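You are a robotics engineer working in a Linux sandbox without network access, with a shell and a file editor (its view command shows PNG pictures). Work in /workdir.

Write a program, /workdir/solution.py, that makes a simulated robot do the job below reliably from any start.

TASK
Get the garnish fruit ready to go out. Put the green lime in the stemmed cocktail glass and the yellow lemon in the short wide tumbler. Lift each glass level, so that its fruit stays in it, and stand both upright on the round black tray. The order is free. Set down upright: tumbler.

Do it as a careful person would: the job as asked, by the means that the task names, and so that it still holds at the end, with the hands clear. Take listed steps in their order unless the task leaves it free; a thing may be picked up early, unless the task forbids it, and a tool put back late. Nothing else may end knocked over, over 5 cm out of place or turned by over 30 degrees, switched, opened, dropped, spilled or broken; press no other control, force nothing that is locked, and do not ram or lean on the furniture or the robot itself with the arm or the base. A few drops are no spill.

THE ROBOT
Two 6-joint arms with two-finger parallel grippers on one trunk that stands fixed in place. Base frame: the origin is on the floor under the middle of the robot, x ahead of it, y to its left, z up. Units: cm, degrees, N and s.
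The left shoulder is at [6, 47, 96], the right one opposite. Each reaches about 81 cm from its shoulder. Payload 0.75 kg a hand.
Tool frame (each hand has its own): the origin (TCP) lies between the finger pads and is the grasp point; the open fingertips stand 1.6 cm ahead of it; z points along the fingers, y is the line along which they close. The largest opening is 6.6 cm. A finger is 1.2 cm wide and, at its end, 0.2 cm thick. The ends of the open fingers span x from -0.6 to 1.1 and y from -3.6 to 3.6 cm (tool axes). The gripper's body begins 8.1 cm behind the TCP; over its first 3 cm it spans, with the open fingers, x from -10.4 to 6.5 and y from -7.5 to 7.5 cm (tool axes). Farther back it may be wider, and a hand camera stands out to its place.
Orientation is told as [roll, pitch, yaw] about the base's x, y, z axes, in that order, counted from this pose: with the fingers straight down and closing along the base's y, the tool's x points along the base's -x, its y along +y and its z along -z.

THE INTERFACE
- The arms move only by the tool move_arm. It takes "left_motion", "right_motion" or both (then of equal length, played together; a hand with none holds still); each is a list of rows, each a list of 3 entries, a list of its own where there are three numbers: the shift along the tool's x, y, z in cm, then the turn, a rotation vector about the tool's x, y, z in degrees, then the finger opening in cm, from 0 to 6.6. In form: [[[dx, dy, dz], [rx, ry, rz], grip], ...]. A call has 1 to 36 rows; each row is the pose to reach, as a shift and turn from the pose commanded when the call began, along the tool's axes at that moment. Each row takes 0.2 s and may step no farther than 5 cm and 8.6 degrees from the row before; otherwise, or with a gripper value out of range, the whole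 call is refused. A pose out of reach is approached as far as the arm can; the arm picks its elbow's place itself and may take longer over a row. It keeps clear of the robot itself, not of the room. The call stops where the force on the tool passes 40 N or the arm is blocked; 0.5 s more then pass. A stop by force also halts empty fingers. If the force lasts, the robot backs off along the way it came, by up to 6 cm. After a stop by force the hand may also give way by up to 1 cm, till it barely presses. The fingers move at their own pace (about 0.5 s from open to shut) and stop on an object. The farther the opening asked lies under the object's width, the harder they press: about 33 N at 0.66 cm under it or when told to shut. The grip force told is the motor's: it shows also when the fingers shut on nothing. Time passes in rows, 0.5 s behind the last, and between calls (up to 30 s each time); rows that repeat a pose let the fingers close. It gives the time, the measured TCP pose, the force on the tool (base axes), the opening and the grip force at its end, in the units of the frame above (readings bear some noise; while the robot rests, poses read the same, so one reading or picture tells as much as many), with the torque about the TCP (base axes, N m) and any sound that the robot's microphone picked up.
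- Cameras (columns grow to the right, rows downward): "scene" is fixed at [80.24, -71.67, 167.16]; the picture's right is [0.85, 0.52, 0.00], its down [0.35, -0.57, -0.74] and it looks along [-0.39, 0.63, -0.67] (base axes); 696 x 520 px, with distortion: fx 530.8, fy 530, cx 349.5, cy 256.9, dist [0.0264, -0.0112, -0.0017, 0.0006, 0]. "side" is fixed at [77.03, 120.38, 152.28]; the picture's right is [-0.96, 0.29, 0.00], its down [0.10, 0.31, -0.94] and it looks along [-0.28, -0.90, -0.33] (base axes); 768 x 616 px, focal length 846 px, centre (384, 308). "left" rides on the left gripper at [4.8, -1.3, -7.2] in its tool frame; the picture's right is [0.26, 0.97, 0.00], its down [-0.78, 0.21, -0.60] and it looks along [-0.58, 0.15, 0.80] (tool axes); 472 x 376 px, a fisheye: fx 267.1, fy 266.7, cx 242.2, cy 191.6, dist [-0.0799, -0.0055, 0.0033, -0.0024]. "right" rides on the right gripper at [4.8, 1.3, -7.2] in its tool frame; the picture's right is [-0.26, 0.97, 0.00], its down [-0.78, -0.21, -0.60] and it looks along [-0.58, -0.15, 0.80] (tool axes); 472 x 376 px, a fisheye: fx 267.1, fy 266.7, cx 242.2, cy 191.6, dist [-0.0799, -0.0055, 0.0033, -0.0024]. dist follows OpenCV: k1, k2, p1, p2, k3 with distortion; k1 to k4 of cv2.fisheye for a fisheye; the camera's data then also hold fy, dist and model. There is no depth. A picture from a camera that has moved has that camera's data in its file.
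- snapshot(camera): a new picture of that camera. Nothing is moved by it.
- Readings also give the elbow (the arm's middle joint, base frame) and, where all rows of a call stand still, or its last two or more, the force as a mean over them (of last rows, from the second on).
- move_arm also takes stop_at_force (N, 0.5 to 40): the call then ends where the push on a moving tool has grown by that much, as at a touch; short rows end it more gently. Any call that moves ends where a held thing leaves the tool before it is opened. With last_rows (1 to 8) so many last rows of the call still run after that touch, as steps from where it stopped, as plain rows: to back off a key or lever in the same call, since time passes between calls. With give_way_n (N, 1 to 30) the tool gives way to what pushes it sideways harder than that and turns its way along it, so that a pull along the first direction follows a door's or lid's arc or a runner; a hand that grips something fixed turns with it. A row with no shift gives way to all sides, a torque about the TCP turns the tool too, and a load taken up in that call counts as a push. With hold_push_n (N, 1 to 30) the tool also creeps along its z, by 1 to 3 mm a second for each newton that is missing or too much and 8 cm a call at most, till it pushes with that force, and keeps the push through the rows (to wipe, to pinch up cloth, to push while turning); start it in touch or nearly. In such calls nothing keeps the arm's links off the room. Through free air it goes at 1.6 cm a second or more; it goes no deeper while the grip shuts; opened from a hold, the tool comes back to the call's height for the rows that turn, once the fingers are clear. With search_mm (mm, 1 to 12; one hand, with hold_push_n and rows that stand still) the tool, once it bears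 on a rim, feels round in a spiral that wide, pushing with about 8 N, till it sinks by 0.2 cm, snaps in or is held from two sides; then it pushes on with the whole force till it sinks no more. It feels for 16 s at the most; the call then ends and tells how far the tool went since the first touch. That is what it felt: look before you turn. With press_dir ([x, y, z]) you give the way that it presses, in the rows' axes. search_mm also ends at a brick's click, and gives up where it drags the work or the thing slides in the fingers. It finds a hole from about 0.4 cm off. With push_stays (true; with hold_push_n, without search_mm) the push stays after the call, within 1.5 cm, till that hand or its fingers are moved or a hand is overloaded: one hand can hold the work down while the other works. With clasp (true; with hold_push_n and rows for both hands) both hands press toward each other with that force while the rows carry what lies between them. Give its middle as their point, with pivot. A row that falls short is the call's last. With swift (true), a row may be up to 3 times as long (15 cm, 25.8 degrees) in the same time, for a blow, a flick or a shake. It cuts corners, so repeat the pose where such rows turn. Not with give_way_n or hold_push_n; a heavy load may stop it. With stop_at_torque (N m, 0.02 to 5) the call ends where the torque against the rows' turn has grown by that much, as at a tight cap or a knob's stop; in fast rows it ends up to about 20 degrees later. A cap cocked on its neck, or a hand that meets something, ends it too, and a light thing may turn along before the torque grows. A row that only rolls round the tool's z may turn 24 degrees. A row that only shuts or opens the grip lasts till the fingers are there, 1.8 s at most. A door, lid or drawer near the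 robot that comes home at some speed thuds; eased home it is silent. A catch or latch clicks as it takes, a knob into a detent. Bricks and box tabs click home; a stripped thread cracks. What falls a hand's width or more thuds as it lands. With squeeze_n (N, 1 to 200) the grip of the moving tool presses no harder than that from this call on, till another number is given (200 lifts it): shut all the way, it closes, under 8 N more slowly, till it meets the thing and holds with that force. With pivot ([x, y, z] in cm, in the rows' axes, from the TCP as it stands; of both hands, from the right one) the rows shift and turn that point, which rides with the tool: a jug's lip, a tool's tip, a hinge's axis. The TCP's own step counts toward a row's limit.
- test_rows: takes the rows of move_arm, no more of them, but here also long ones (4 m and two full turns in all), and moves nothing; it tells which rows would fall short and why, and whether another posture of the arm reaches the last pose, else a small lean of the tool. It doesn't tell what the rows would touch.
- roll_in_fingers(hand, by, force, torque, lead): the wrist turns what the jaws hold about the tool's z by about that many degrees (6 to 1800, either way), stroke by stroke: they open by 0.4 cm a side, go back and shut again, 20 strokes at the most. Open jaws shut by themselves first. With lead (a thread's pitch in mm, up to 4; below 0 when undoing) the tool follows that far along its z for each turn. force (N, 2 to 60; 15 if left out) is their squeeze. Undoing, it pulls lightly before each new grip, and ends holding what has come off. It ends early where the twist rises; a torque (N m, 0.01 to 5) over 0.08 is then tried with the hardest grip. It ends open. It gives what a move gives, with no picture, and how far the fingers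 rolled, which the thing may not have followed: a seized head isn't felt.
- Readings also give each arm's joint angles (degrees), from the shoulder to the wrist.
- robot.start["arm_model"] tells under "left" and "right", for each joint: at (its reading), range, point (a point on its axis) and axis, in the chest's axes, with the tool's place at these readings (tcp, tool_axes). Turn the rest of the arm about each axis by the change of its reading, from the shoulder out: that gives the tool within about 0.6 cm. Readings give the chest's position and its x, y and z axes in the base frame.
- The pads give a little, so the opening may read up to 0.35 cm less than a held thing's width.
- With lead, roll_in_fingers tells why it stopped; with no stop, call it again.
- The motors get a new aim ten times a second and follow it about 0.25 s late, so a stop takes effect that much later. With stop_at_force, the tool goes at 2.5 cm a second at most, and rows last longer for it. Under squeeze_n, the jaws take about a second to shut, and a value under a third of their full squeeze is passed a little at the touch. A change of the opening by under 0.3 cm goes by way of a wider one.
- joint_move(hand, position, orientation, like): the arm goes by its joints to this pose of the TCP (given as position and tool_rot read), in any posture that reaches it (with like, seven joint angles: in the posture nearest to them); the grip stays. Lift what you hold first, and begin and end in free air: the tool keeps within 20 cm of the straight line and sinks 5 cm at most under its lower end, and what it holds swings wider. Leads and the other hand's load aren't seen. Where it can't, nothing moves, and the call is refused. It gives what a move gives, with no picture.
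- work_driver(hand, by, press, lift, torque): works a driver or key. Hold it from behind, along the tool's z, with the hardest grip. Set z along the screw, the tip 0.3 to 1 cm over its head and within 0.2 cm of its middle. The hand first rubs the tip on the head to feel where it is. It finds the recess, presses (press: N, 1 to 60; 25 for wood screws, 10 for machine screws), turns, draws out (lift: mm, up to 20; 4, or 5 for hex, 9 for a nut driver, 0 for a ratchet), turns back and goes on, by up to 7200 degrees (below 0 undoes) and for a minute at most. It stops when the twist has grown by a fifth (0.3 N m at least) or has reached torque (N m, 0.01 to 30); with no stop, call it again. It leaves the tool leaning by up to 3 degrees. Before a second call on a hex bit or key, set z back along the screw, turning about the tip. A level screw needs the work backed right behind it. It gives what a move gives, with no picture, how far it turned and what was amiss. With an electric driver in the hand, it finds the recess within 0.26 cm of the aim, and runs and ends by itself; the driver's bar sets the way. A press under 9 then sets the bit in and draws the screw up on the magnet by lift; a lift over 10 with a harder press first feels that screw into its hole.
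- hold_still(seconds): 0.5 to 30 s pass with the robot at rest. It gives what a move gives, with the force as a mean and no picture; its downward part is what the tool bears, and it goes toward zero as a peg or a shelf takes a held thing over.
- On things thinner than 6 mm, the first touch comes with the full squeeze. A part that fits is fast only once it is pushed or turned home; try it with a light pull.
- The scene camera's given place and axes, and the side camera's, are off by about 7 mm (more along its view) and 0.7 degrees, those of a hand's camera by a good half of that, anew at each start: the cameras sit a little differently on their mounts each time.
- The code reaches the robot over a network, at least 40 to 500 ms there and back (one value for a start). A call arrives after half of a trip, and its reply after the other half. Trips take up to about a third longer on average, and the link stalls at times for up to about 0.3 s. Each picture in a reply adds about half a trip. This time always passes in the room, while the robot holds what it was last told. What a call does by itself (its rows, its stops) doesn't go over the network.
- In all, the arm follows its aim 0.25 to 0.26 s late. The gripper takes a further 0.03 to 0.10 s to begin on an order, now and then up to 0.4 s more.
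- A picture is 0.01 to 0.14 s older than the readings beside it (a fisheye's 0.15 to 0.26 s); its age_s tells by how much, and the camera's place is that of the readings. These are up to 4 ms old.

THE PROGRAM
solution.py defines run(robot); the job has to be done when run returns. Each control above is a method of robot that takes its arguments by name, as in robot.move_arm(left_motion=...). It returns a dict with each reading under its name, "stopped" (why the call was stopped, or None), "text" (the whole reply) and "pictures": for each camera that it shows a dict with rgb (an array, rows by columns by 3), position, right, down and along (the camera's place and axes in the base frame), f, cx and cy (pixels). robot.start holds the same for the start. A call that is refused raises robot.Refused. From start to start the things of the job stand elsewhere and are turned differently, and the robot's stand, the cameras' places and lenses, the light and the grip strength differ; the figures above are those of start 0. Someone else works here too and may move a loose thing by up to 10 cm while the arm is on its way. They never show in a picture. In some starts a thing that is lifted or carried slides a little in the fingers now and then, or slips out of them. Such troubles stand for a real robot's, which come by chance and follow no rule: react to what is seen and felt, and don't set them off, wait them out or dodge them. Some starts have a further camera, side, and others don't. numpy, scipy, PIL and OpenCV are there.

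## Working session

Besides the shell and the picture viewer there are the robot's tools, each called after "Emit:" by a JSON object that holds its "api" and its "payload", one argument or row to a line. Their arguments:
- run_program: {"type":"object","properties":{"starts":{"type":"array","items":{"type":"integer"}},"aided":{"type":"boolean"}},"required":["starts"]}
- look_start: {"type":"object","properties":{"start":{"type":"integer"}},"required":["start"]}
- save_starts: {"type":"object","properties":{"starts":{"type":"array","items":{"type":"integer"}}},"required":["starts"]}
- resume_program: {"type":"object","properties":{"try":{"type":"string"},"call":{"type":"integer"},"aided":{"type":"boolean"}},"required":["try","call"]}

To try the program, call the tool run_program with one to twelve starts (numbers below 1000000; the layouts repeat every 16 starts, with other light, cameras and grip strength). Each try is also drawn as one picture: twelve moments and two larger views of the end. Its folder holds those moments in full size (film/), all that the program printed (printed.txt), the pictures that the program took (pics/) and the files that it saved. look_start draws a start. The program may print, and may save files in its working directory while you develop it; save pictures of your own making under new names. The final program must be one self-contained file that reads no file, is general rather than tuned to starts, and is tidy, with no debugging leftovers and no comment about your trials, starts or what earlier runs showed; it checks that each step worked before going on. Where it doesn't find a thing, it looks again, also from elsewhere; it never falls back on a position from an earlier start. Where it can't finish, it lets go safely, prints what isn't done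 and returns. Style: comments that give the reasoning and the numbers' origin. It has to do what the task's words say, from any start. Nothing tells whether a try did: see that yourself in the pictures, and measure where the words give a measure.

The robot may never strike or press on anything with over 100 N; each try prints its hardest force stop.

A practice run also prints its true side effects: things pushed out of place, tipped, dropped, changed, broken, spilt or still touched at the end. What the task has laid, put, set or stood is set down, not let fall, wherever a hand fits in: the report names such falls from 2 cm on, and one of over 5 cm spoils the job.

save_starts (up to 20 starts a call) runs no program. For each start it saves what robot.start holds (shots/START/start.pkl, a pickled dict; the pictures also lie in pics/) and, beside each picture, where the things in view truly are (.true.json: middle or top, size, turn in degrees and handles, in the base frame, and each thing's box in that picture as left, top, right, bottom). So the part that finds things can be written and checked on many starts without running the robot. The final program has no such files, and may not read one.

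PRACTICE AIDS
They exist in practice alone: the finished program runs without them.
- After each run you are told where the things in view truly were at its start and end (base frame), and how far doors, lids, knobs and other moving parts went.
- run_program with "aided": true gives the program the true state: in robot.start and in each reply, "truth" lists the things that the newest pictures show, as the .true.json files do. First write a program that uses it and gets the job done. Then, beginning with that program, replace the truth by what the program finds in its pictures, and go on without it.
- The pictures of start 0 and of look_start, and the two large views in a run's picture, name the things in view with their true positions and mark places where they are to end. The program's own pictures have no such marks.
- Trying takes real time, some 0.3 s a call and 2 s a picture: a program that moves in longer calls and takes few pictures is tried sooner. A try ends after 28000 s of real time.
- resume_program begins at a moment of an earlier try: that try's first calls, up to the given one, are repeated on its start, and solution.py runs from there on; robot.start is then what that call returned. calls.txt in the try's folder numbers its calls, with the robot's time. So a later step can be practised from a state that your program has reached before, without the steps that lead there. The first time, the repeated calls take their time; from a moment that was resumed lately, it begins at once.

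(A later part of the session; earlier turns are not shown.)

```bash
cd /workdir && cat src/p1_head.py src/p3_hand.py
```

```text
"""Put the lime in the cocktail glass and the lemon in the tumbler, and stand both on the tray.

The hands first calibrate their cameras on their own fingers and on the tray.  After that the
work is a loop: look where things are, do the next step that is missing, look again.  A step
that meets something unexpected (a thing moved, slid or slipped out) backs off safely, and the
loop takes the work up again from what it then sees.

Both glasses are wider than the gripper opens, so the cocktail glass is carried by its stem and
the tumbler by its wall.  The lemon is longer than the tumbler is wide, so it goes in end first.

Lengths are in cm and angles in degrees, in the base frame unless said otherwise.
"""
from collections import namedtuple
from contextlib import suppress
from itertools import product

import cv2
import numpy as np
from scipy.ndimage import gaussian_filter1d, maximum_filter
from scipy.optimize import least_squares
from scipy.spatial.transform import Rotation

# ---------------------------------------------------------------------------- geometry

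UP = np.array([0.0, 0.0, 1.0])
FINGERS_DOWN = np.diag([-1.0, 1.0, -1.0])  # the tool's axes at roll = pitch = yaw = 0

# Measures of the bar and the tray.
COUNTER = 90.0
TRAY_RADIUS, TRAY_HEIGHT, TRAY_FLOOR = 17.5, 2.4, 0.45
FARTHEST_MOVE = 11.5  # someone may move a thing by 10 cm, and its place is known to 1.5


def turn(rotation_vector):
    return Rotation.from_rotvec(np.array(rotation_vector, float), degrees=True).as_matrix()


def turn_of(matrix):
    return Rotation.from_matrix(matrix).as_rotvec(degrees=True)


def wrap(angle):
    return (angle + 180.0) % 360.0 - 180.0


def heading(vector):
    return np.degrees(np.arctan2(vector[1], vector[0]))


def direction(yaw, rise=0.0):
    yaw, rise = np.radians(yaw), np.radians(rise)
    return np.array([np.cos(yaw) * np.cos(rise), np.sin(yaw) * np.cos(rise), np.sin(rise)])


def apart(a, b):
    """Distance as seen from above."""
    return np.linalg.norm((np.asarray(a) - b)[..., :2], axis=-1)


def at_height(point, z):
    return np.array([point[0], point[1], z])


def tool_axes(yaw, tilt, roll=0.0):
    """Fingers tilted from straight down towards the heading yaw, then rolled about themselves."""
    return turn(yaw * UP) @ turn([0, -tilt, 0]) @ FINGERS_DOWN @ turn(roll * UP)


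def grid(middle, radius, step):
    """A level square of points round middle, as an array of rows by columns by 3."""
    ticks = np.arange(-radius, radius + step / 2, step)
    return middle + np.stack(np.meshgrid(ticks, ticks, [0.0], indexing="ij"), -1)[:, :, 0]


def circle(radius, z, count):
    angles = np.arange(count) * 2 * np.pi / count
    return np.c_[radius * np.cos(angles), radius * np.sin(angles), np.full(count, z)]


class Setback(Exception):
    """A step did not go as expected; the work goes on from a fresh look."""



# ---------------------------------------------------------------------------- the arms

Pose = namedtuple("Pose", "point axes")

UPPER_ARM, FOREARM, WRIST_TO_TCP = 30.6, 30.0, 20.0  # between the axes of the arm's model
# How far the joints' readings may be off: yaw, forearm dip, forearm roll, bend, tool roll.
JOINT_SPREAD = np.array([1.0, 1.4, 3.0, 3.0, 3.0])
BRISK, STEADY, GENTLE = 13.0, 8.0, 4.0  # cm/s: empty, loaded, close to things
CLEAR_HEIGHT = COUNTER + 20.0  # fingers and a held fruit pass over the glasses here


def shifted(pose, shift):
    return Pose(pose.point + shift, pose.axes)


def backed(pose, distance):
    return shifted(pose, -distance * pose.axes[:, 2])


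def axes_from(joints):
    """The tool's axes at these five angles (shoulder and elbow count as one: the dip)."""
    yaw, dip, *wrist = joints
    forearm = turn(yaw * UP) @ turn([0, dip, 0])
    along, across, upwards = (forearm @ Rotation.from_euler("XYX", wrist, True).as_matrix()).T
    return np.c_[-upwards, across, along]


def misalignment(joints, offsets):
    """The turn about the TCP from the hand as read to the hand as it truly is."""
    return axes_from(joints + offsets) @ axes_from(joints).T


def both_fingers(points, opening):
    """Points given on one shut finger, on each of the two fingers at this opening."""
    return [(np.array(points) + [0, opening / 2, 0]) * [1, side, 1] for side in (-1, 1)]


# The gripper's shape in the tool frame, from its data sheet and its pictures.
FINGER_EDGES = [[(-0.17, 0, 1.1), (-1.98, 0.41, -4.56)], [(0.89, 0.17, 1.26), (1.77, 2.11, -3.16)],
                [(0.46, -0.03, 1.28), (-0.34, -0.05, 1.25)]]
FINGER_TIP = [(-0.5, 0, 1.55), (0.95, 0, 1.55), (0.95, 0.25, 1.55)]
FINGER_KNEE = [(-1.8, 0.3, -3.5), (1.9, 0.3, -3.5), (1.9, 2.4, -3.5), (-1.8, 2.4, -3.5)]
FINGER_ROOT = [(3.3, 0.3, -4.9), (3.3, 3.2, -4.9), (3.5, 0.3, -6), (3.5, 3.6, -6),
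               (-2.8, 0.4, -7), (-2.8, 4.2, -7), (2, 0.4, -7), (2, 4.2, -7)]
FINGER_BALLS = {(0.25, 0.2, 1): 0.6, (0.2, 0.6, -0.8): 1, (0, 1.2, -3): 1.7, (0.3, 1.8, -5.5): 2.6}
BODY_BALLS = {(0, -5.5, -8.3): 2.7, (0, -2, -8.3): 2.7, (0, 2, -8.3): 2.7, (0, 5.5, -8.3): 2.7,
              (-0.5, 0, -12): 3.6, (-0.5, 0, -16): 3.6, (0, 0, -20): 3.6, (-5, 0, -12.5): 1.8,
              (-8.7, 0, -11.7): 3.2, (5.4, -1.3, -7.9): 1.2, (5.4, 1.3, -7.9): 1.2}
WIDE_OPEN = 6.6


def clearance(pose, obstacles):
    """The least gap between the open gripper and upright cylinders (x, y, radius, bottom, top)."""
    middles = np.vstack([*both_fingers(list(FINGER_BALLS), WIDE_OPEN), list(BODY_BALLS)])
    radii = np.array(2 * list(FINGER_BALLS.values()) + list(BODY_BALLS.values()))
    middles = (pose.point + middles @ pose.axes.T)[:, None]
    beside = apart(middles[..., :2], obstacles[:, :2]) - obstacles[:, 2]
    beyond = np.maximum(obstacles[:, 3] - middles[..., 2], middles[..., 2] - obstacles[:, 4])
    return (np.hypot(np.maximum(beside, 0), np.maximum(beyond, 0)) - radii[:, None]).min()


def find_mount(picture, pose):
    """How far a hand camera sits off its given place, from the open fingers' edges."""
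    ends = np.vstack(both_fingers(FINGER_EDGES, WIDE_OPEN))
    points = pose.point + np.linspace(ends[:, 0], ends[:, 1], 17, axis=1) @ pose.axes.T

    def match(shifts, blur):
        pixels = picture.project(points - (shifts @ pose.axes.T)[:, None, None])
        u, v = ((pixels[:, :, 1:] + pixels[:, :, :-1]) / 2).reshape(len(shifts), -1, 2).T
        du, dv = np.diff(pixels, axis=2).reshape(len(shifts), -1, 2).T
        return (agreement(sample(picture.edges(blur), u, v), du, dv) * np.hypot(du, dv)).sum(0)

    best = np.zeros((1, 3))
    for step, count, blur in ((0.15, 8, 4.0), (0.06, 2, 2.0), (0.025, 2, 1.0), (0.01, 2, 0.7)):
        steps = step * np.array(list(product(range(-count, count + 1), repeat=3)))
        shifts = (best[:, None] + steps).reshape(-1, 3)
        best = shifts[np.argsort(-match(shifts, blur))[:12]]
    return best[0]


class Hand:
    """One arm.  Its poses are true ones: what the readings are off by is made up for here."""

    def __init__(self, robot, side):
        self.robot, self.side = robot, side
        self.outward = 1 if side == "left" else -1  # along the base's y
        self.shoulder = np.add(robot.start["chest position"],
                               robot.start["arm_model"][side]["point"][1])
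        self.offsets = np.zeros(5)
        self.opening = WIDE_OPEN
        self._read(robot.start)
        self.aim = self.home = self.reading  # rows count from the aim, not from where the arm is
        picture = Picture(robot.start["pictures"][side])
        self.mount = find_mount(picture, self.reading)
        self.eye = (picture.eye - self.reading.point) @ self.reading.axes + self.mount

    def _read(self, reply):
        turned = Rotation.from_euler("xyz", reply[f"{self.side}_tool_rot"], degrees=True)
        self.reading = Pose(np.array(reply[f"{self.side}_position"], float),
                            turned.as_matrix() @ FINGERS_DOWN)
        self.width = reply[f"{self.side}_width"]
        yaw, shoulder, _, elbow, roll, bend, spin = reply[f"{self.side}_joint angles"]
        mirror = -self.outward  # the left arm counts its yaw and rolls the other way round
        self.joints = np.array(
            [mirror * yaw, shoulder + elbow - 90, mirror * roll, bend, mirror * spin])

    @property
    def pose(self):
        return Pose(self.reading.point, misalignment(self.joints, self.offsets) @ self.reading.axes)

    @property
    def height(self):
        return self.reading.point[2]

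    @property
    def sag(self):
        return self.aim.point[2] - self.height

    @property
    def holding(self):
        return self.opening == 0 and self.width > 0.15  # the thinnest thing is a glass's wall

    def look(self):
        picture = Picture(self.robot.snapshot(camera=self.side)["pictures"][self.side])
        point, axes = self.pose
        picture.eye, picture.pivot = point + axes @ self.eye, point
        picture.axes = misalignment(self.joints, self.offsets) @ picture.axes
        for part in (FINGER_TIP + FINGER_KNEE, FINGER_KNEE + FINGER_ROOT):
            for corners in both_fingers(part, self.width):
                picture.hide(point + corners @ axes.T)
        return picture

    def facing(self, target, axes, sight):
        """The pose with these axes that has the target at sight (tool axes) from the camera."""
        return Pose(target - axes @ (self.eye + np.multiply(sight, [1, self.outward, 1])), axes)

    def bearing(self, point):
        return heading(point - self.shoulder)

    # ------------------------------------------------------------------------ planning

    def _wrist(self, pose):
        return backed(pose, WRIST_TO_TCP).point - self.shoulder

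    def _joints_for(self, pose):
        wrist = self._wrist(pose)
        stretch = np.linalg.norm(wrist)
        fold = (FOREARM ** 2 + stretch ** 2 - UPPER_ARM ** 2) / (2 * FOREARM * stretch)
        dip = np.degrees(np.arccos(np.clip(fold, -1, 1)) - np.arcsin(wrist[2] / stretch))
        x, y, z = pose.axes.T
        in_forearm = (turn(heading(wrist) * UP) @ turn([0, dip, 0])).T @ np.c_[z, y, -x]
        return np.r_[heading(wrist), dip, Rotation.from_matrix(in_forearm).as_euler("XYX", True)]

    def _as_read(self, pose):
        return Pose(pose.point, axes_from(self._joints_for(pose) - self.offsets))

    def strain(self, pose):
        """0 for an easy pose, 1 for one just short of the arm's limits or a straight wrist."""
        pose = self._as_read(pose)
        stretch = np.linalg.norm(self._wrist(pose))
        *_, roll, bend, spin = np.abs(self._joints_for(pose))
        ranges = ((stretch, 53, 59.5), (stretch, 24, 15), (roll, 130, 165), (bend, 25, 8),
                  (bend, 110, 123), (spin, 140, 171))
        return max(0, *((value - easy) / (limit - easy) for value, easy, limit in ranges))

    def choose(self, options, poses_for, obstacles):
        """The best of options (drawback, option) whose poses are in reach and clear of things."""
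        best, least = None, np.inf
        for drawback, option in sorted(options, key=lambda entry: entry[0]):
            if drawback >= least:
                break
            poses = poses_for(option)
            strain = max(self.strain(pose) for pose in poses)
            gap = min(clearance(pose, obstacles) for pose in poses)
            cost = drawback + 3 * strain ** 2 + max(0, 2.5 - gap) ** 2
            if strain < 0.9 and gap > 0.1 and cost < least:
                best, least = option, cost
        if best is None:
            raise Setback(f"the {self.side} hand finds no way to get there")
        return best

    def _raised(self, pose):
        """The pose at the clear height or above, drawn in if the arm would be overstretched."""
        raised = shifted(pose, max(0, CLEAR_HEIGHT - pose.point[2]) * UP)
        while np.linalg.norm(self._wrist(raised)) > max(55, np.linalg.norm(self._wrist(pose))):
            raised = shifted(raised, -0.5 * direction(heading(self._wrist(pose))))
        return raised

    def _between(self, start, end, shares, by_joints):
        """Poses along an arc round the shoulder.

        The tool turns the shortest way, which keeps a glass level, or else as the joints do,
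        which keeps a large turn within their ranges.
        """
        polar = np.array([[self.bearing(point), apart(point, self.shoulder), point[2]]
                          for point in (start.point, end.point)])
        joints = np.array([self._joints_for(start), self._joints_for(end)])
        shortest = turn_of(end.axes @ start.axes.T)
        poses = []
        for share in shares:
            mix = np.array([1 - share, share])
            bearing, radius, z = mix @ polar
            axes = axes_from(mix @ joints) if by_joints else turn(share * shortest) @ start.axes
            poses.append(Pose(at_height(self.shoulder + radius * direction(bearing), z), axes))
        return poses

    # ------------------------------------------------------------------------ moving

    def _play(self, aims, **options):
        rows = [[((point - self.aim.point) @ self.aim.axes).tolist(),
                 turn_of(self.aim.axes.T @ axes).tolist(), float(self.opening)]
                for point, axes in aims]
        try:
            reply = self.robot.move_arm(**{f"{self.side}_motion": rows}, **options)
        except self.robot.Refused as refusal:
            raise Setback(f"a move was refused: {refusal}") from refusal
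        self._read(reply)
        self.aim = aims[-1]
        if reply["stopped"] or "out of reach" in reply["text"]:
            self.aim = self.reading  # the robot goes on from where the arm got to
            raise Setback(reply["stopped"] or f"the {self.side} arm fell short")

    def _drive(self, aim, speed, by_joints=False):
        """Ease in and out: jerks shake a load and show as force on the soft joints."""
        path = self._between(self.aim, aim, np.linspace(0, 1, 11), by_joints)
        seconds = 10 * max(max(np.linalg.norm(b.point - a.point) / speed,
                               np.linalg.norm(turn_of(a.axes.T @ b.axes)) / 24)  # degrees/s
                           for a, b in zip(path, path[1:]))
        rows = 2 + int(seconds / 0.2)
        if rows > 34:  # too long for one call
            self._drive(path[5], speed, by_joints)
            self._drive(aim, speed, by_joints)
        else:
            shares = np.sin(np.arange(1, rows + 1) / rows * np.pi / 2) ** 2
            self._play(self._between(self.aim, aim, shares, by_joints))

    def move(self, pose, speed=STEADY, within=None, sag=0.0, by_joints=False):
        """Go to the pose, aiming higher by sag; with within (cm), correct till the hand is there."""
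        if self.strain(pose) > 1.1:
            raise Setback(f"the {self.side} hand cannot reach that far")
        self._drive(shifted(self._as_read(pose), sag * UP), speed, by_joints)
        for _ in range(3):
            error = pose.point - self.pose.point
            if within is None or np.abs(error).max() < within:
                break
            aim = shifted(self.aim, error)
            lag = aim.point - pose.point
            if apart(lag, 0) > 2 or not -2 < lag[2] < 4.5:  # more than friction and sag explain
                raise Setback(f"the {self.side} hand is held up")
            self._drive(aim, GENTLE)

    def travel(self, pose, speed=BRISK):
        """Go to the pose over the top of the glasses, unless it is right at hand."""
        swing = np.linalg.norm(turn_of(pose.axes.T @ self.pose.axes))
        if apart(pose.point, self.pose.point) < 3 and swing < 20:
            self.move(pose)
            return
        if self.height < CLEAR_HEIGHT - 2.5:
            self.move(self._raised(self.pose), speed)
        self.move(self._raised(pose), speed, by_joints=True)
        if pose.point[2] < CLEAR_HEIGHT:
            self.move(pose)

    def lower_to_touch(self, lowest):
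        """After a move downwards, step on down till the hand no longer follows, or to lowest.

        The joints' friction hides a light touch from the force reading, but the arm is soft:
        three steps too deep press with some 6 N.
        """
        step, heights = 0.35 * UP, [self.height]
        while self.height > lowest:
            self._drive(shifted(self.aim, -step), GENTLE)
            heights.append(self.height)
            if len(heights) > 3 and heights[-4] - self.height < 0.3:
                self._drive(shifted(self.aim, 2 * step), GENTLE)  # ease off again
                break

    def open(self, width):
        self.opening = min(width, WIDE_OPEN)
        self._play([self.aim] * 3)

    def grip(self, force):
        """Shut the fingers with this force (N) at the most; gives the width they stop at."""
        self.opening = 0.0
        self._play([self.aim] * 5, squeeze_n=force)
        return self.width
```

```bash
cd /workdir && sed -n 1,420p src/p4_job.py
```

```text
# ---------------------------------------------------------------------------- the bar

WORK_RADIUS = 52.0  # the job's things stand this near the tray; farther off are the bar's own
REACH = 75.0  # from the shoulder, as seen from above


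def fit_offsets(hands, views, tray):
    """The tray's place and each hand's joint offsets that fit all views of the tray at once."""
    def unpack(state):
        middle = tray + [2 * state[0], 2 * state[1], 0]  # the scene camera is good to some 2 cm
        offsets = dict(zip(hands, state[2:12].reshape(2, 5) * JOINT_SPREAD))
        # What the offsets leave over, anew in each view: a shift and a turn.
        slacks = state[12:].reshape(-1, 6) * [0.3, 0.3, 0.3, 0.4, 0.4, 0.4]
        return middle, offsets, slacks

    def errors(state):
        middle, offsets, slacks = unpack(state)
        parts = [state]
        for (hand, joints, picture, rays), slack in zip(views, slacks):
            eye, axes = picture.turned(turn_of(misalignment(joints, offsets[hand])) + slack[3:])
            misfit = tray_misfit(picture, rays, eye + slack[:3] - middle, axes)
            parts.append(0.5 * misfit)  # neighbouring points err alike, so each counts for less
        return np.concatenate(parts)

    return unpack(least_squares(errors, np.zeros(12 + 6 * len(views)), max_nfev=30).x)[:2]


class Bar:
    """The hands, the fixed cameras and what is known of the things on the counter."""

    def __init__(self, robot):
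        self.robot = robot
        self.hands = [Hand(robot, side) for side in ("left", "right")]
        self.cameras = [name for name in ("scene", "side") if name in robot.start["pictures"]]
        self.scene_shift = np.zeros(3)
        self.tray = None
        self.places = {}  # where each glass was last seen

    def overview(self, camera="scene"):
        picture = Picture(self.robot.snapshot(camera=camera)["pictures"][camera])
        if camera == "scene":
            picture.eye = picture.pivot = picture.eye + self.scene_shift
        return picture

    def calibrate(self):
        """Look at the level tray in three wrist postures a hand, to learn how the hands point."""
        self.clear_hands()
        seen = find_tray(self.overview(), np.array([50, 0, COUNTER]), 30)  # where both arms reach
        views = []
        for hand in self.hands:
            towards = direction(hand.bearing(seen))
            beside = [min(seen[0], 42), seen[1] + 28 * hand.outward]
            for point in (at_height(hand.shoulder + 32 * towards, COUNTER + 29),
                          at_height(beside, COUNTER + 23), hand.home.point):
                tilt = np.degrees(np.arctan2(apart(seen, point), point[2] - COUNTER)) - 20
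                hand.travel(Pose(point, tool_axes(heading(seen - point), tilt)))
                picture = hand.look()
                views.append((hand, hand.joints, picture, trace_tray(picture, seen)))
        if apart(find_tray(self.overview(), seen, FARTHEST_MOVE), seen) > 0.7:
            raise Setback("the tray moved meanwhile")
        self.tray, offsets = fit_offsets(self.hands, views, seen)
        self.scene_shift = self.tray - seen
        for hand in self.hands:
            hand.offsets = offsets[hand]
        return True

    def clear_hands(self):
        for hand in self.hands:
            if np.linalg.norm(hand.pose.point - hand.home.point) > 3:
                hand.travel(hand.home)
        return True

    def follow_tray(self):
        """See whether the tray has moved; what stands on it has gone along."""
        shift = find_tray(self.overview(), self.tray, FARTHEST_MOVE) - self.tray
        if apart(shift, 0) > 0.7:
            for glass, place in self.places.items():
                self.places[glass] = place + shift * self.on_tray(place)
            self.tray = self.tray + shift

    def on_tray(self, place):
        return apart(place, self.tray) < TRAY_RADIUS - 4.5  # a whole foot within the rim

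    def ground(self, place):
        return at_height(place, COUNTER + TRAY_FLOOR * self.on_tray(place))

    def obstacles(self, but=None):
        """The counter, the tray's rim and the glasses, as upright cylinders."""
        cylinders = [(0, 0, 1000, 0, COUNTER)]
        cylinders += [(x, y, 0.4, 0, z)
                      for x, y, z in self.tray + circle(TRAY_RADIUS - 0.3, TRAY_HEIGHT, 90)]
        for glass, (x, y, z) in self.places.items():
            if glass is not but:
                cylinders += [(x, y, r, z + bottom, z + top) for r, bottom, top in glass.solid]
        return np.array(cylinders, float)

    def spot_for(self, hand, glass):
        """A place well inside the tray's rim, near this hand and apart from the other glass."""
        spots = self.tray + circle(8.0, TRAY_FLOOR, 72)
        cost = apart(spots, hand.shoulder) - 0.5 * hand.outward * spots[:, 1]
        for other, place in self.places.items():
            if other is not glass:
                cost += 20 * np.maximum(0, 14 - apart(spots, place))
        return spots[cost.argmin()]


# ---------------------------------------------------------------------------- the job

FRUIT_SQUEEZE, FULL_SQUEEZE = 15, 200  # N; 200 lifts the limit
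PAD = 0.8  # the pads' middle lies this far ahead of the TCP
LIFT = 4.2  # a glass's foot clears the tray's rim by nearly 2 cm and has not far to fall
LEG = 5.0  # a glass is carried this far between looks

# Where a thing is put in a hand camera's view (tool axes): the fingers leave the top free.
AHEAD = np.array([-0.2, 0.05, 0.98])
BESIDE_FRUIT = np.array([-0.1, 0.53, 0.84])


class Serving:
    """One fruit, its glass and the hand that is nearest to them.

    A subclass names fruit and glass, brings the glass to the tray in serve(), and gives:
    grip_behind: how far behind its middle the fruit is gripped.
    pick_tilts: the tilts of the fingers for that, the best first.
    release: between which heights of its middle the fruit is let go in the glass.
    """

    def __init__(self, bar):
        self.bar = bar
        self.hand = None
        self.lying = None  # the last sighting of the fruit outside the glass
        self.filled = False

    def advance(self):
        """Look, and do the next step that is missing; tells whether none was."""
        if self.hand is None:
            place = self.find_fruit().middle
            self.hand = min(self.bar.hands, key=lambda hand: apart(hand.shoulder, place))
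        self.bar.follow_tray()
        self.hand.opening = WIDE_OPEN
        picture, foot = self.find_glass(
            lambda foot: self.viewpoint(self.hand, foot + self.glass.height / 2 * UP, 25 * AHEAD))
        self.filled = self.fruit.shows_at(picture, foot + self.glass.seat * UP)
        if not self.filled:
            self.fill()
        elif not self.bar.on_tray(foot):
            self.serve()
        else:
            return True
        return False

    def still_stands(self):
        """Whether the scene camera shows the fruit where it was left, in the glass on the tray."""
        self.bar.follow_tray()
        foot = self.bar.places[self.glass]
        return self.fruit.shows_at(self.bar.overview(), foot + self.glass.seat * UP)

    # ------------------------------------------------------------------------ looking

    def viewpoint(self, hand, target, sight, lowest=COUNTER):
        """A pose, no lower than lowest, that has the target at sight from the hand's camera."""
        options = []
        for tilt in range(-10, 61, 5):
            pose = hand.facing(target, tool_axes(hand.bearing(target), tilt), sight)
            rise = max(0, lowest - pose.point[2])
            options.append((abs(tilt - 25) / 20 + rise / 2, shifted(pose, rise * UP)))
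        return hand.choose(options, lambda pose: [pose], self.bar.obstacles())

    def sight_glass(self, picture, expected, droops=(0,)):
        """The glass's foot as the hand's picture shows it, or None.

        droops: by how much the camera may be lower than read, which matters in a flat view.
        """
        def favour(places):
            evidence = 0.08 * (apart(places, expected) < 2)
            if self.filled:
                evidence += 0.1 * self.fruit.shows_at(picture, places + self.glass.seat * UP)
            return evidence

        middles = [self.bar.ground(expected) + droop * UP for droop in droops]
        match, foot = self.glass.locate(picture, middles, favour)
        if match < self.glass.least_match:
            return None
        self.bar.places[self.glass] = self.bar.ground(foot)
        return foot

    def likely_places(self):
        """Where the glass was last seen, then where the scene camera shows something like it."""
        last = self.bar.places.get(self.glass)
        if last is not None:
            yield last
        places = grid(self.bar.tray, WORK_RADIUS, 0.5).reshape(-1, 1, 3)
        places = places[(apart(places, self.bar.tray) < WORK_RADIUS)
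                        & (apart(places, self.hand.shoulder) < REACH)
                        & (places[..., 0] > self.bar.tray[0] - 30)][:, None]  # on the counter
        matches = self.glass.matches(self.bar.overview(), places)
        if last is not None:
            matches += 0.3 * (apart(places, last) < FARTHEST_MOVE) - (apart(places, last) < 3)
        for _ in range(6):
            guess = places[matches.argmax(), 0]
            yield self.bar.ground(guess)
            matches[apart(places, guess) < 7] = -1

    def find_glass(self, viewing):
        """Take close looks from viewing(place) till one shows the glass where it is aimed."""
        for guess in self.likely_places():
            for _ in range(3):
                self.hand.travel(viewing(guess), STEADY if self.hand.holding else BRISK)
                picture = self.hand.look()
                foot = self.sight_glass(picture, guess)
                if foot is None:
                    break
                if apart(foot, guess) < 2.5:
                    return picture, foot
                guess = self.bar.ground(foot)
        raise Setback(f"the {self.glass.name} is not to be seen")

    def seems_moved(self, foot):
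        """Whether the scene camera shows the glass elsewhere than at this place."""
        places = grid(self.bar.ground(foot), FARTHEST_MOVE, 0.5)
        matches = self.glass.matches(self.bar.overview(), places)
        here = apart(places, foot) < 2.5
        return matches[~here].max() > max(0.22, matches[here].max())

    def close_in(self, viewing, hovering):
        """Find the glass, come down just over its rim and see that it is still there.

        From that near the hand may see too little of it; then the scene camera is asked.
        Gives the last picture and the foot's place.
        """
        for again in range(3):
            before = self.bar.places[self.glass]
            picture, foot = self.find_glass(viewing)
            stayed = apart(foot, before) < 1.5
            if stayed:  # two sightings are better than one
                foot = (foot + before) / 2
            pose = hovering(picture, foot)
            if self.hand.height < pose.point[2] + 1:
                self.hand.move(shifted(self.hand.pose, (pose.point[2] + 3 - self.hand.height) * UP))
            self.hand.move(shifted(pose, 3 * UP))
            self.hand.move(pose, GENTLE, within=0.3)
            picture = self.hand.look()
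            seen = self.sight_glass(picture, foot)
            if seen is not None and apart(seen, foot) < 1.5:
                return picture, (seen + foot) / 2
            if again and stayed or seen is None and not self.seems_moved(foot):
                return picture, foot
            self.bar.places[self.glass] = self.bar.ground(foot)  # the better view is to decide
        raise Setback(f"the {self.glass.name} does not stand still")

    def fruit_views(self):
        """Pictures that may show the fruit, the ones that cost least first."""
        hands = [self.hand] if self.hand else self.bar.hands
        if self.hand:
            yield self.hand.look()
            yield self.bar.overview()
        self.bar.clear_hands()
        yield from map(self.bar.overview, self.bar.cameras)
        for hand in hands:
            for x, y in ((-8, 28), (10, 28), (2, 44), (24, 30), (0, 8)):
                target = self.bar.tray + [x, y * hand.outward, 0]
                hand.travel(self.viewpoint(hand, target, 34 * AHEAD))
                yield hand.look()
            self.bar.clear_hands()

    def find_fruit(self):
        for picture in self.fruit_views():
            for seen in self.fruit.lying(picture):
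                # Farther out are other yellow and green things: only a close fit counts there.
                if apart(seen.middle, self.bar.tray) < WORK_RADIUS or seen.misfit < 0.05:
                    middle = self.bar.ground(seen.middle) + self.fruit.radius * UP
                    self.lying = seen._replace(middle=middle)
                    return self.lying
        raise Setback(f"the {self.fruit.name} is not to be seen")

    # ------------------------------------------------------------------------ the fruit

    def fruit_grasp(self, yaw, tilt, lean):
        """Fingers across the fruit, tilted along its axis, which points roughly towards yaw."""
        yaw += wrap(2 * (heading(self.lying.axis) - yaw)) / 2
        axes = turn(lean * direction(yaw)) @ tool_axes(yaw, tilt)
        return backed(Pose(self.lying.middle + self.grip_behind * direction(yaw), axes), PAD)

    def reach_fruit(self):
        """Close in by stages, looking at each; tells whether the fruit stayed as it lay."""
        def poses_for(way):
            grasp = self.fruit_grasp(*way)
            return ([backed(grasp, distance) for distance in (0, 3.5, 7, 14)]
                    + [shifted(grasp, rise * UP) for rise in (4, 8)])

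        hand, planned = self.hand, self.lying
        options = [(abs(tilt - self.pick_tilts[0]) / 10 + abs(lean) / 8,
                    (heading(planned.axis) + flip, tilt, lean))
                   for flip, tilt, lean in product((0, 180), self.pick_tilts, range(-24, 25, 8))]
        way = hand.choose(options, poses_for, self.bar.obstacles())
        hand.travel(backed(self.fruit_grasp(*way), 14))
        for distance in (7, 3.5, 0):
            aim, seen = hand.aim, self.find_fruit()
            if (hand.aim is not aim or apart(seen.middle, planned.middle) > 1.5
                    or abs(seen.axis @ planned.axis) < np.cos(np.radians(20))):
                return False
            hand.move(backed(self.fruit_grasp(*way), distance), within=0.25 + distance / 8)
        return True

    def check_hold(self, picture):
        """See how the fruit sits in the fingers now: it may have slid."""
        if self.hand.width < self.fruit.radius:
            raise Setback(f"the {self.fruit.name} has slipped out")
        point, axes = self.hand.pose
        seen = self.fruit.around(picture, point + axes @ self.held.middle, axes @ self.held.axis, 15)
        if seen:
            self.held = Sighting((seen.middle - point) @ axes, seen.axis @ axes, seen.misfit)

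    def holding_over(self, foot, height):
        """The pose that holds the fruit's middle at that height over the glass's foot."""
        def pose_for(axes, height):
            return Pose(foot + height * UP - axes @ self.held.middle, axes)

        options = []
        for swing, tilt in product(range(-30, 31, 10), range(15, 76, 3)):
            axes = tool_axes(self.hand.bearing(foot) + swing, tilt)
            change = np.linalg.norm(turn_of(axes.T @ self.hand.pose.axes))
            options.append((self.slant(axes) / 10 + abs(swing) / 60 + change / 50, axes))
        heights = (self.release[0], self.glass.height + self.fruit.half_length + 4)
        axes = self.hand.choose(options, lambda axes: [pose_for(axes, h) for h in heights],
                                self.bar.obstacles(but=self.glass))
        return pose_for(axes, height)

    def insert(self):
        """Lower the held fruit into the glass till it, or the fingers, come to rest."""
        hand, glass = self.hand, self.glass
        over = glass.height + self.fruit.half_length + 0.8  # its tip just clears the rim

        def viewing(foot):
            return self.viewpoint(hand, foot + glass.height / 2 * UP,
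                                  (14 + glass.height) * BESIDE_FRUIT, foot[2] + over + 2)

        def hovering(picture, foot):
            self.check_hold(picture)
            return self.holding_over(foot, over)

        pose = hovering(*self.close_in(viewing, hovering))
        hand.move(pose, GENTLE, within=0.25, sag=hand.sag)
        first, last = (pose.point[2] - over + height for height in self.release)
        hand.move(Pose(at_height(pose.point, first), pose.axes), GENTLE)
        hand.lower_to_touch(last)
        if hand.height > first + 1:
            raise Setback(f"the {self.fruit.name} does not go into the {glass.name}")
        hand.open(hand.width + 0.8)  # any wider and the fingers would push the glass
        self.filled = True
        hand.move(shifted(hand.pose, 7 * UP), GENTLE)

    def fill(self):
        hand, fruit = self.hand, self.fruit
        if not any(self.reach_fruit() for _ in range(5)):
            raise Setback(f"the {fruit.name} does not lie still")
        grasp = hand.pose
        self.held = Sighting((self.lying.middle - grasp.point) @ grasp.axes * [1, 0, 1],
                             self.lying.axis @ grasp.axes, 0)  # the fingers centre it
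        try:
            if not 1.5 * fruit.radius < hand.grip(FRUIT_SQUEEZE) < 2.4 * fruit.radius:
                hand.open(WIDE_OPEN)
                raise Setback(f"the fingers missed the {fruit.name}")
            self.insert()
        finally:
            if hand.holding:  # it did not get into the glass: lay it back
                hand.travel(shifted(grasp, 1.5 * UP), STEADY)
                hand.lower_to_touch(grasp.point[2])
                hand.open(WIDE_OPEN)

    # ------------------------------------------------------------------------ the glass

    def hang(self):
        """How far the carried glass hangs below the TCP, but for a constant; None if unseen."""

    def carry(self, grasp_at):
        """Lift the gripped glass, take it level over the tray's rim and stand it down.

        It goes by short legs: the arm's sag changes with the way it moves, the glass may slide
        down in the fingers, and the tray may be moved.
        """
        def hold_at(place, height, **options):
            if not hand.holding:
                raise Setback(f"the {self.glass.name} has slipped out")
            hand.move(grasp_at(at_height(place, height + excess + slide)), **options)

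        def stand_at(place):
            hold_at(place, place[2] + 1.8, speed=GENTLE)
            hand.lower_to_touch(grasp_at(place).point[2] + excess - 1.5)

        hand, bar = self.hand, self.bar
        foot = start = bar.places.pop(self.glass)
        excess = hand.height - grasp_at(start).point[2]
        first_hang, slide = self.hang(), 0.0
        try:
            for _ in range(20):
                hang = self.hang()
                if None not in (hang, first_hang):
                    slide = np.clip(hang - first_hang, 0, 2.5)
                if grasp_at(at_height(foot, COUNTER + LIFT)).point[2] + excess + slide > hand.height + 0.6:
                    hold_at(foot, COUNTER + LIFT, speed=GENTLE, within=0.6, sag=max(0, hand.sag))
                bar.follow_tray()
                spot = bar.spot_for(hand, self.glass)
                if apart(spot, foot) > 1.5:
                    foot = foot + (spot - foot) / np.ceil(apart(spot, foot) / LEG)
                    hold_at(foot, COUNTER + LIFT, sag=hand.sag)
                else:
                    stand_at(spot)
                    bar.follow_tray()
                    if bar.on_tray(spot):
                        return
            raise Setback("the tray does not stand still")
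        except Setback:
            if hand.holding:  # stand it back where it was
                with suppress(Setback):
                    for foot in (foot, start):
                        hold_at(foot, COUNTER + LIFT + 1, within=0.6, sag=max(0, hand.sag))
                stand_at(bar.ground(foot))
```

```bash
cd /workdir && sed -n 420,564p src/p4_job.py; cat src/dev.py; cat ev.py; cat g.sh
```

```text
                stand_at(bar.ground(foot))
            raise
        finally:
            bar.places[self.glass] = bar.ground(foot)


class LemonInTumbler(Serving):
    fruit, glass = LEMON, TUMBLER
    # Gripped at a slant, camera uppermost, the lemon stands on end once the hand tilts forward.
    # Held behind its middle, it is more than half inside when the fingers meet the rim.
    grip_behind, pick_tilts = 1.2, (-40, -45, -35, -50, -30, -25, -20)
    release = (TUMBLER.height + 0.3, 6.0)
    side = 1  # which wall is pinched: 1 for the one away from the robot's middle

    def slant(self, axes):
        """By how much the lemon is off the vertical."""
        return np.degrees(np.arccos(min(1, abs(axes[2] @ self.held.axis))))

    def hang(self):
        point, axes = self.hand.pose
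        seen = LEMON.around(self.hand.look(), point + axes @ self.inside, UP, 40)
        return seen and point[2] - seen.middle[2]

    def wall_grasp(self, foot, swing, tilt, side):
        """The tumbler's wall between the fingertips, which reach 2.7 cm below the rim."""
        yaw = self.hand.bearing(foot) + swing
        axes = turn(-3 * side * direction(yaw)) @ tool_axes(yaw, tilt)  # the wall leans by 3
        wall = foot + 3.75 * direction(yaw + 90 * side) + (TUMBLER.height - 1.35) * UP
        ahead = 1.35 / np.cos(np.radians(tilt)) - 1.6
        return Pose(wall + axes @ [-0.4, 0, ahead], axes)

    def serve(self):
        hand, bar = self.hand, self.bar

        def way_for(foot):
            options = [(abs(swing) / 30 + (tilt - 15) / 8 + 2 * (side != self.side * hand.outward),
                        (swing, tilt, side))
                       for swing, tilt, side in product((-30, 0, 30), range(15, 56, 4), (-1, 1))]
            return hand.choose(
                options, lambda way: [self.wall_grasp(place + rise * UP, *way)
                                      for place in (foot, bar.spot_for(hand, TUMBLER))
                                      for rise in (0, LIFT + 3)], bar.obstacles(but=TUMBLER))

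        def viewing(foot):
            return hand.facing(foot + 6 * UP, self.wall_grasp(foot, *way_for(foot)).axes, 19 * AHEAD)

        def hovering(_, foot):
            hand.opening = 2.4
            return self.wall_grasp(foot + 4 * UP, *way_for(foot))

        _, foot = self.close_in(viewing, hovering)
        way = way_for(foot)
        grasp = self.wall_grasp(foot, *way)
        self.inside = (foot + TUMBLER.seat * UP - grasp.point) @ grasp.axes
        self.side = -self.side  # should this fail, the lemon may be leaning on that wall
        try:
            hand.move(shifted(grasp, 1.7 * UP), GENTLE, within=0.3)
            hand.open(1.0)  # close along the wall, the inner finger slips past the lemon
            hand.move(shifted(grasp, 0.2 * UP), GENTLE, sag=hand.sag)
            hand.lower_to_touch(grasp.point[2] + 0.25)
            if hand.height > grasp.point[2] + 1:
                raise Setback("the finger does not get past the lemon")
            if not 0.15 < hand.grip(FULL_SQUEEZE) < 1.4:
                raise Setback("the fingers missed the tumbler's wall")
            self.carry(lambda place: self.wall_grasp(place, *way))
        finally:
            hand.open(1.2)
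            hand.move(shifted(hand.pose, 7 * UP), GENTLE)


class LimeInCocktailGlass(Serving):
    fruit, glass = LIME, COCKTAIL_GLASS
    grip_behind, pick_tilts = 0.0, (0, 15, -15, 30, -30)
    release = (COCKTAIL_GLASS.seat + 1.6, COCKTAIL_GLASS.seat + 0.4)

    @staticmethod
    def slant(axes):
        """By how much the fingers are off the vertical: the steeper, the deeper they fit in."""
        return np.degrees(np.arccos(-axes[2, 2]))

    def stem_grasp(self, foot, swing):
        """The stem between the pads, just under the bowl, which keeps it from sliding far.

        Any steeper, the fingers would meet the bowl; any flatter, the camera the tray's rim.
        """
        yaw = self.hand.bearing(foot) + swing
        return Pose(foot + 5.2 * UP - 0.3 * direction(yaw), tool_axes(yaw, 62))

    def serve(self):
        hand, bar = self.hand, self.bar
        foot = bar.places[COCKTAIL_GLASS]
        # Straight from the shoulder the wrist would be stretched out, and lose a way to turn.
        options = [(abs(swing - 25 * hand.outward) / 20, swing) for swing in range(-60, 61, 5)]
        swing = hand.choose(
            options, lambda swing: [backed(self.stem_grasp(place, swing), distance)
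                                    for place in (foot, bar.spot_for(hand, COCKTAIL_GLASS))
                                    for distance in (0, 3, 6, 12)],
            bar.obstacles(but=COCKTAIL_GLASS))
        hand.travel(backed(self.stem_grasp(foot, swing), 12))
        try:
            for distance, leeway in ((7, 3), (3.5, 1.5), (0, 1.5)):
                expected, foot = foot, self.sight_glass(hand.look(), foot, (0, 0.7, 1.4))
                if foot is None or apart(foot, expected) > leeway:
                    raise Setback("the cocktail glass is not where it was")
                hand.move(backed(self.stem_grasp(foot, swing), distance), GENTLE,
                          within=0.2 + distance / 12)
            if not 0.3 < hand.grip(FULL_SQUEEZE) < 1.6:
                raise Setback("the fingers missed the stem")
            self.carry(lambda place: self.stem_grasp(place, swing))
        finally:
            hand.open(WIDE_OPEN)
            lifted = shifted(hand.pose, UP)  # so that the camera passes over the tray's rim
            hand.move(backed(lifted, 2), GENTLE, within=0.6)
            hand.move(backed(lifted, 12), sag=max(0, hand.sag))


def persist(step, tries):
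    """Repeat the step till it reports that its work is done; tells whether it did."""
    for _ in range(tries):
        try:
            if step():
                return True
        except Setback as setback:
            print(f"Setback: {setback}.")
    return False


def run(robot):
    bar = Bar(robot)
    # The tall glass goes last: it tips more easily, and no hand has to work beside it then.
    servings = [LemonInTumbler(bar), LimeInCocktailGlass(bar)]
    done = []
    if persist(bar.calibrate, 3):
        for serving in servings:
            if persist(serving.advance, 9):
                done.append(serving)
            persist(bar.clear_hands, 3)
    for serving in servings:
        if serving in done and not persist(serving.still_stands, 1):
            if not persist(serving.advance, 5):
                done.remove(serving)
            persist(bar.clear_hands, 3)
        verdict = "Done: the {} with the {} in it stands on the tray." if serving in done else (
            "Not done: the {} with the {} in it is not on the tray.")
        print(verdict.format(serving.glass.name, serving.fruit.name))


# ======================= development logging (not in the final program)
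import pickle, sys, traceback, copy
np.set_printoptions(suppress=True, precision=2, linewidth=200)
_T, _TXT, _PICS, _CALLS = {}, [], [], [0, 0.0]
def _log(*a): _TXT.append('%3d %5.1f ' % tuple(_CALLS) + ' '.join(str(x) for x in a))
def _take(r):
    for t in r.get('truth') or []:
        _T[t['name']] = t
def _true(name): return np.array(_T[name]['centre']) if name in _T else np.zeros(3)
def _where():
    f = sys._getframe(2); out = []
    while f:
        if isinstance(f.f_locals.get('self'), (Bar, Serving)) and f.f_code.co_name not in ('overview', 'advance', '<genexpr>', '<lambda>'): out.append(f.f_code.co_name)
        f = f.f_back
    return '/'.join(out[:2][::-1])
class _Proxy:
    def __init__(s, robot): s.r, s.start, s.Refused, s.last = robot, robot.start, robot.Refused, {}; _take(robot.start)
    def changes(s):
        out = []
        for n in ('lemon', 'lime', 'tumbler', 'cocktail glass', 'round tray'):
            if n in _T:
                v = (*_T[n]['centre'], _T[n]['tilt'])
                if n not in s.last or np.abs(np.subtract(v, s.last[n]) * [1, 1, 1, .1]).max() > .15: out.append('%s%s' % (n[:4], list(v))); s.last[n] = v
        return ' '.join(out)
    def snapshot(s, camera):
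        r = s.r.snapshot(camera=camera); _CALLS[0] += 1; _take(r)
        c = s.changes()
        if c: _log('  snap', c)
        return r
    def move_arm(s, **k):
        r = s.r.move_arm(**k); _CALLS[0] += 1; _CALLS[1] = r['time_s']; _take(r)
        side = 'left' if 'left_motion' in k else 'right'; aim = sys._getframe(1).f_locals['aims'][-1]; p = np.array(r[side + '_position'])
        _log(side[0], _where(), sys._getframe(2).f_code.co_name.replace('_drive', ''), len(k[side + '_motion']), p.round(1), 'e', (p - aim.point).round(1), 'F%d' % np.linalg.norm(r[side + '_wrist_force']), 'w', r[side + '_width'],
             'q', np.array(r[side + '_joint angles'][4:]).round().astype(int), s.changes(), r['stopped'] or '', *[l for l in r['text'].split('\n') if 'heard' in l or 'out of reach' in l])
        return r
def _keep(picture):
    if not hasattr(picture, 'n'):
        picture.n = len(_PICS)
        d = {k: v for k, v in picture.__dict__.items() if k not in ('_colours', '_edges')}
        d['rgb'] = d['rgb'].astype(np.uint8); d['free'] = d['free'].astype(np.uint8); d['truth'] = dict(_T); d['uses'] = []; d['where'] = _where(); d['call'] = _CALLS[0]
        _PICS.append(d)
    return picture.n
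def _wrap(cls, name, after):
    f = getattr(cls, name)
    def g(*a, **k):
        r = f(*a, **k); after(r, *a, **k); return r
    setattr(cls, name, g)
def _looked(r, hand): r.hand = (*hand.pose, hand.width, hand.joints, hand.side); _keep(r)
_wrap(Hand, 'look', _looked)
_wrap(Bar, 'overview', lambda r, *a: _keep(r))
def _located(r, g, p, near, favour):
    near = near[0]
    radius = float(favour(r[1]))
    _PICS[_keep(p)]['uses'].append(('glass', g.name, near, radius, r))
    _log('   P%d' % p.n, 'hand' if p.fisheye else 'SCENE', g.name, '%.2f(+%.2f)' % (r[0], radius), 'err', r[1] - _true(g.name) + g.height / 2 * UP)
_wrap(Glass, 'locate', _located)
def _fruit(r, f, p, *a):
    S = r if isinstance(r, list) else [r] if r else []
    _PICS[_keep(p)]['uses'].append(('fruit', f.name, a, [tuple(s) for s in S]))
    t = _T.get(f.name, {})
    _log('   P%d' % p.n, 'hand' if p.fisheye else 'SCENE', f.name, *['err %s yaw %.0f rise %.0f/%s mis %.3f' % (s.middle - _true(f.name), wrap(2 * (heading(s.axis) - t.get('yaw', 0))) / 2, np.degrees(np.arcsin(abs(s.axis[2]))), t.get('tilt'), s.misfit) for s in S])
_wrap(Fruit, 'lying', _fruit); _wrap(Fruit, 'around', _fruit)
_wrap(Fruit, 'shows_at', lambda r, f, p, *a: sys._getframe(2).f_code.co_name != 'favour' and _log('   P%d' % _keep(p), f.name, 'shows', r))
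_wrap(Bar, 'calibrate', lambda r, j: _log('CAL tray err', j.tray - _true('round tray'), 'shift', j.scene_shift, [h.offsets for h in j.hands]))
_wrap(Bar, 'follow_tray', lambda r, j: _log('   tray err', j.tray - _true('round tray')) if apart(j.tray, _true('round tray')) > .9 and _T else 0)
_print = print
def print(*a): _print('%.0fs' % _CALLS[1], *a); _log('PRINT', *a)
_run = run
def run(robot):
    try: _run(_Proxy(robot))
    except Exception: _print(traceback.format_exc()[-900:])
    finally:
        open('log.txt', 'w').write('\n'.join(_TXT) + '\n'); pickle.dump(_PICS, open('log.pkl', 'wb'))
"""events in logs: things that moved while not held, tilts, lowest carry clearance, falls"""
import re,sys,glob,numpy as np
np.set_printoptions(suppress=True,precision=1)
for d in sorted(glob.glob('/workdir/runs/'+sys.argv[1])):
    T={}; out=[]; tcp=None; w=6.6; pw=6.6; tilt={}; clr={}; hi={}; rel={}; where=''
    for l in open(d+'/log.txt'):
        m=re.match(r'\s*(\d+)\s+([\d.]+) ([lr]) (\S*) .*?\[([^]]*)\] e .* w ([\d.]+)',l)
        if m: tcp=np.array(m[5].split(),float); pw=w; w=float(m[6]); where=m[4]
        new={n:np.array(eval(v)) for n,v in re.findall(r'(lemo|lime|tumb|cock|roun)(\[[^]]*\])',l)}
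        for n,v in new.items():
            if n in T:
                dv=v-T[n]; g=n in('tumb','cock'); held=(.15<w<.9 if g else 3.5<w<5.7 and abs(w-pw)<.5) and np.linalg.norm(tcp-v[:3])<(8 if g else 4.5) and n!='roun'
                ing=n in('lemo','lime') and np.linalg.norm((T[n]-T['tumb' if n=='lemo' else 'cock'])[:2])<2 and 'open' not in l
                if g: tilt[n]=max(tilt.get(n,0),v[3])
                if held:
                    r=np.linalg.norm(tcp-v[:3])
                    if n in rel and abs(r-rel[n])>.6: out.append('%s %s slid %.1f'%(l.split()[0],n,r-rel[n]))
                    rel[n]=r
                    if g:
                        z=v[2]-(4.6 if n=='tumb' else 7)-90; hi[n]=max(hi.get(n,0),z)
                        if 13<np.linalg.norm((v-T['roun'])[:2])<23: clr[n]=min(clr.get(n,9),z-2.45)
                else:
                    rel.pop(n,0)
                    if np.linalg.norm(dv[:3])>1 and not ing: out.append('%s %s %s%s'%(l.split()[0],where.split('/')[-1],n,dv[:3]))
        T.update(new)
    print(d[14:],'tilt',*['%d'%v for v in tilt.values()],'clear',*['%.1f'%v for v in clr.values()],'high',*['%.1f'%v for v in hi.values()],'|',' | '.join(out[:14]))
#!/bin/bash
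# glass matches per run, compact
for d in runs/$1; do echo "== $d"; grep -E "CAL" $d/log.txt | sed 's/array//g; s/  */ /g' | cut -d' ' -f4-; grep -E " P[0-9]+ hand (tumb|cock)|PRINT S|tray err|False" $d/log.txt | grep -v CAL | sed 's/  */ /g; s/^ //; s/cocktail glass/c/; s/tumbler/t/; s/hand //; s/err //; s/\[ /[/; s/ \]/]/' | cut -d' ' -f3- | tr '\n' '|'; echo; done
```

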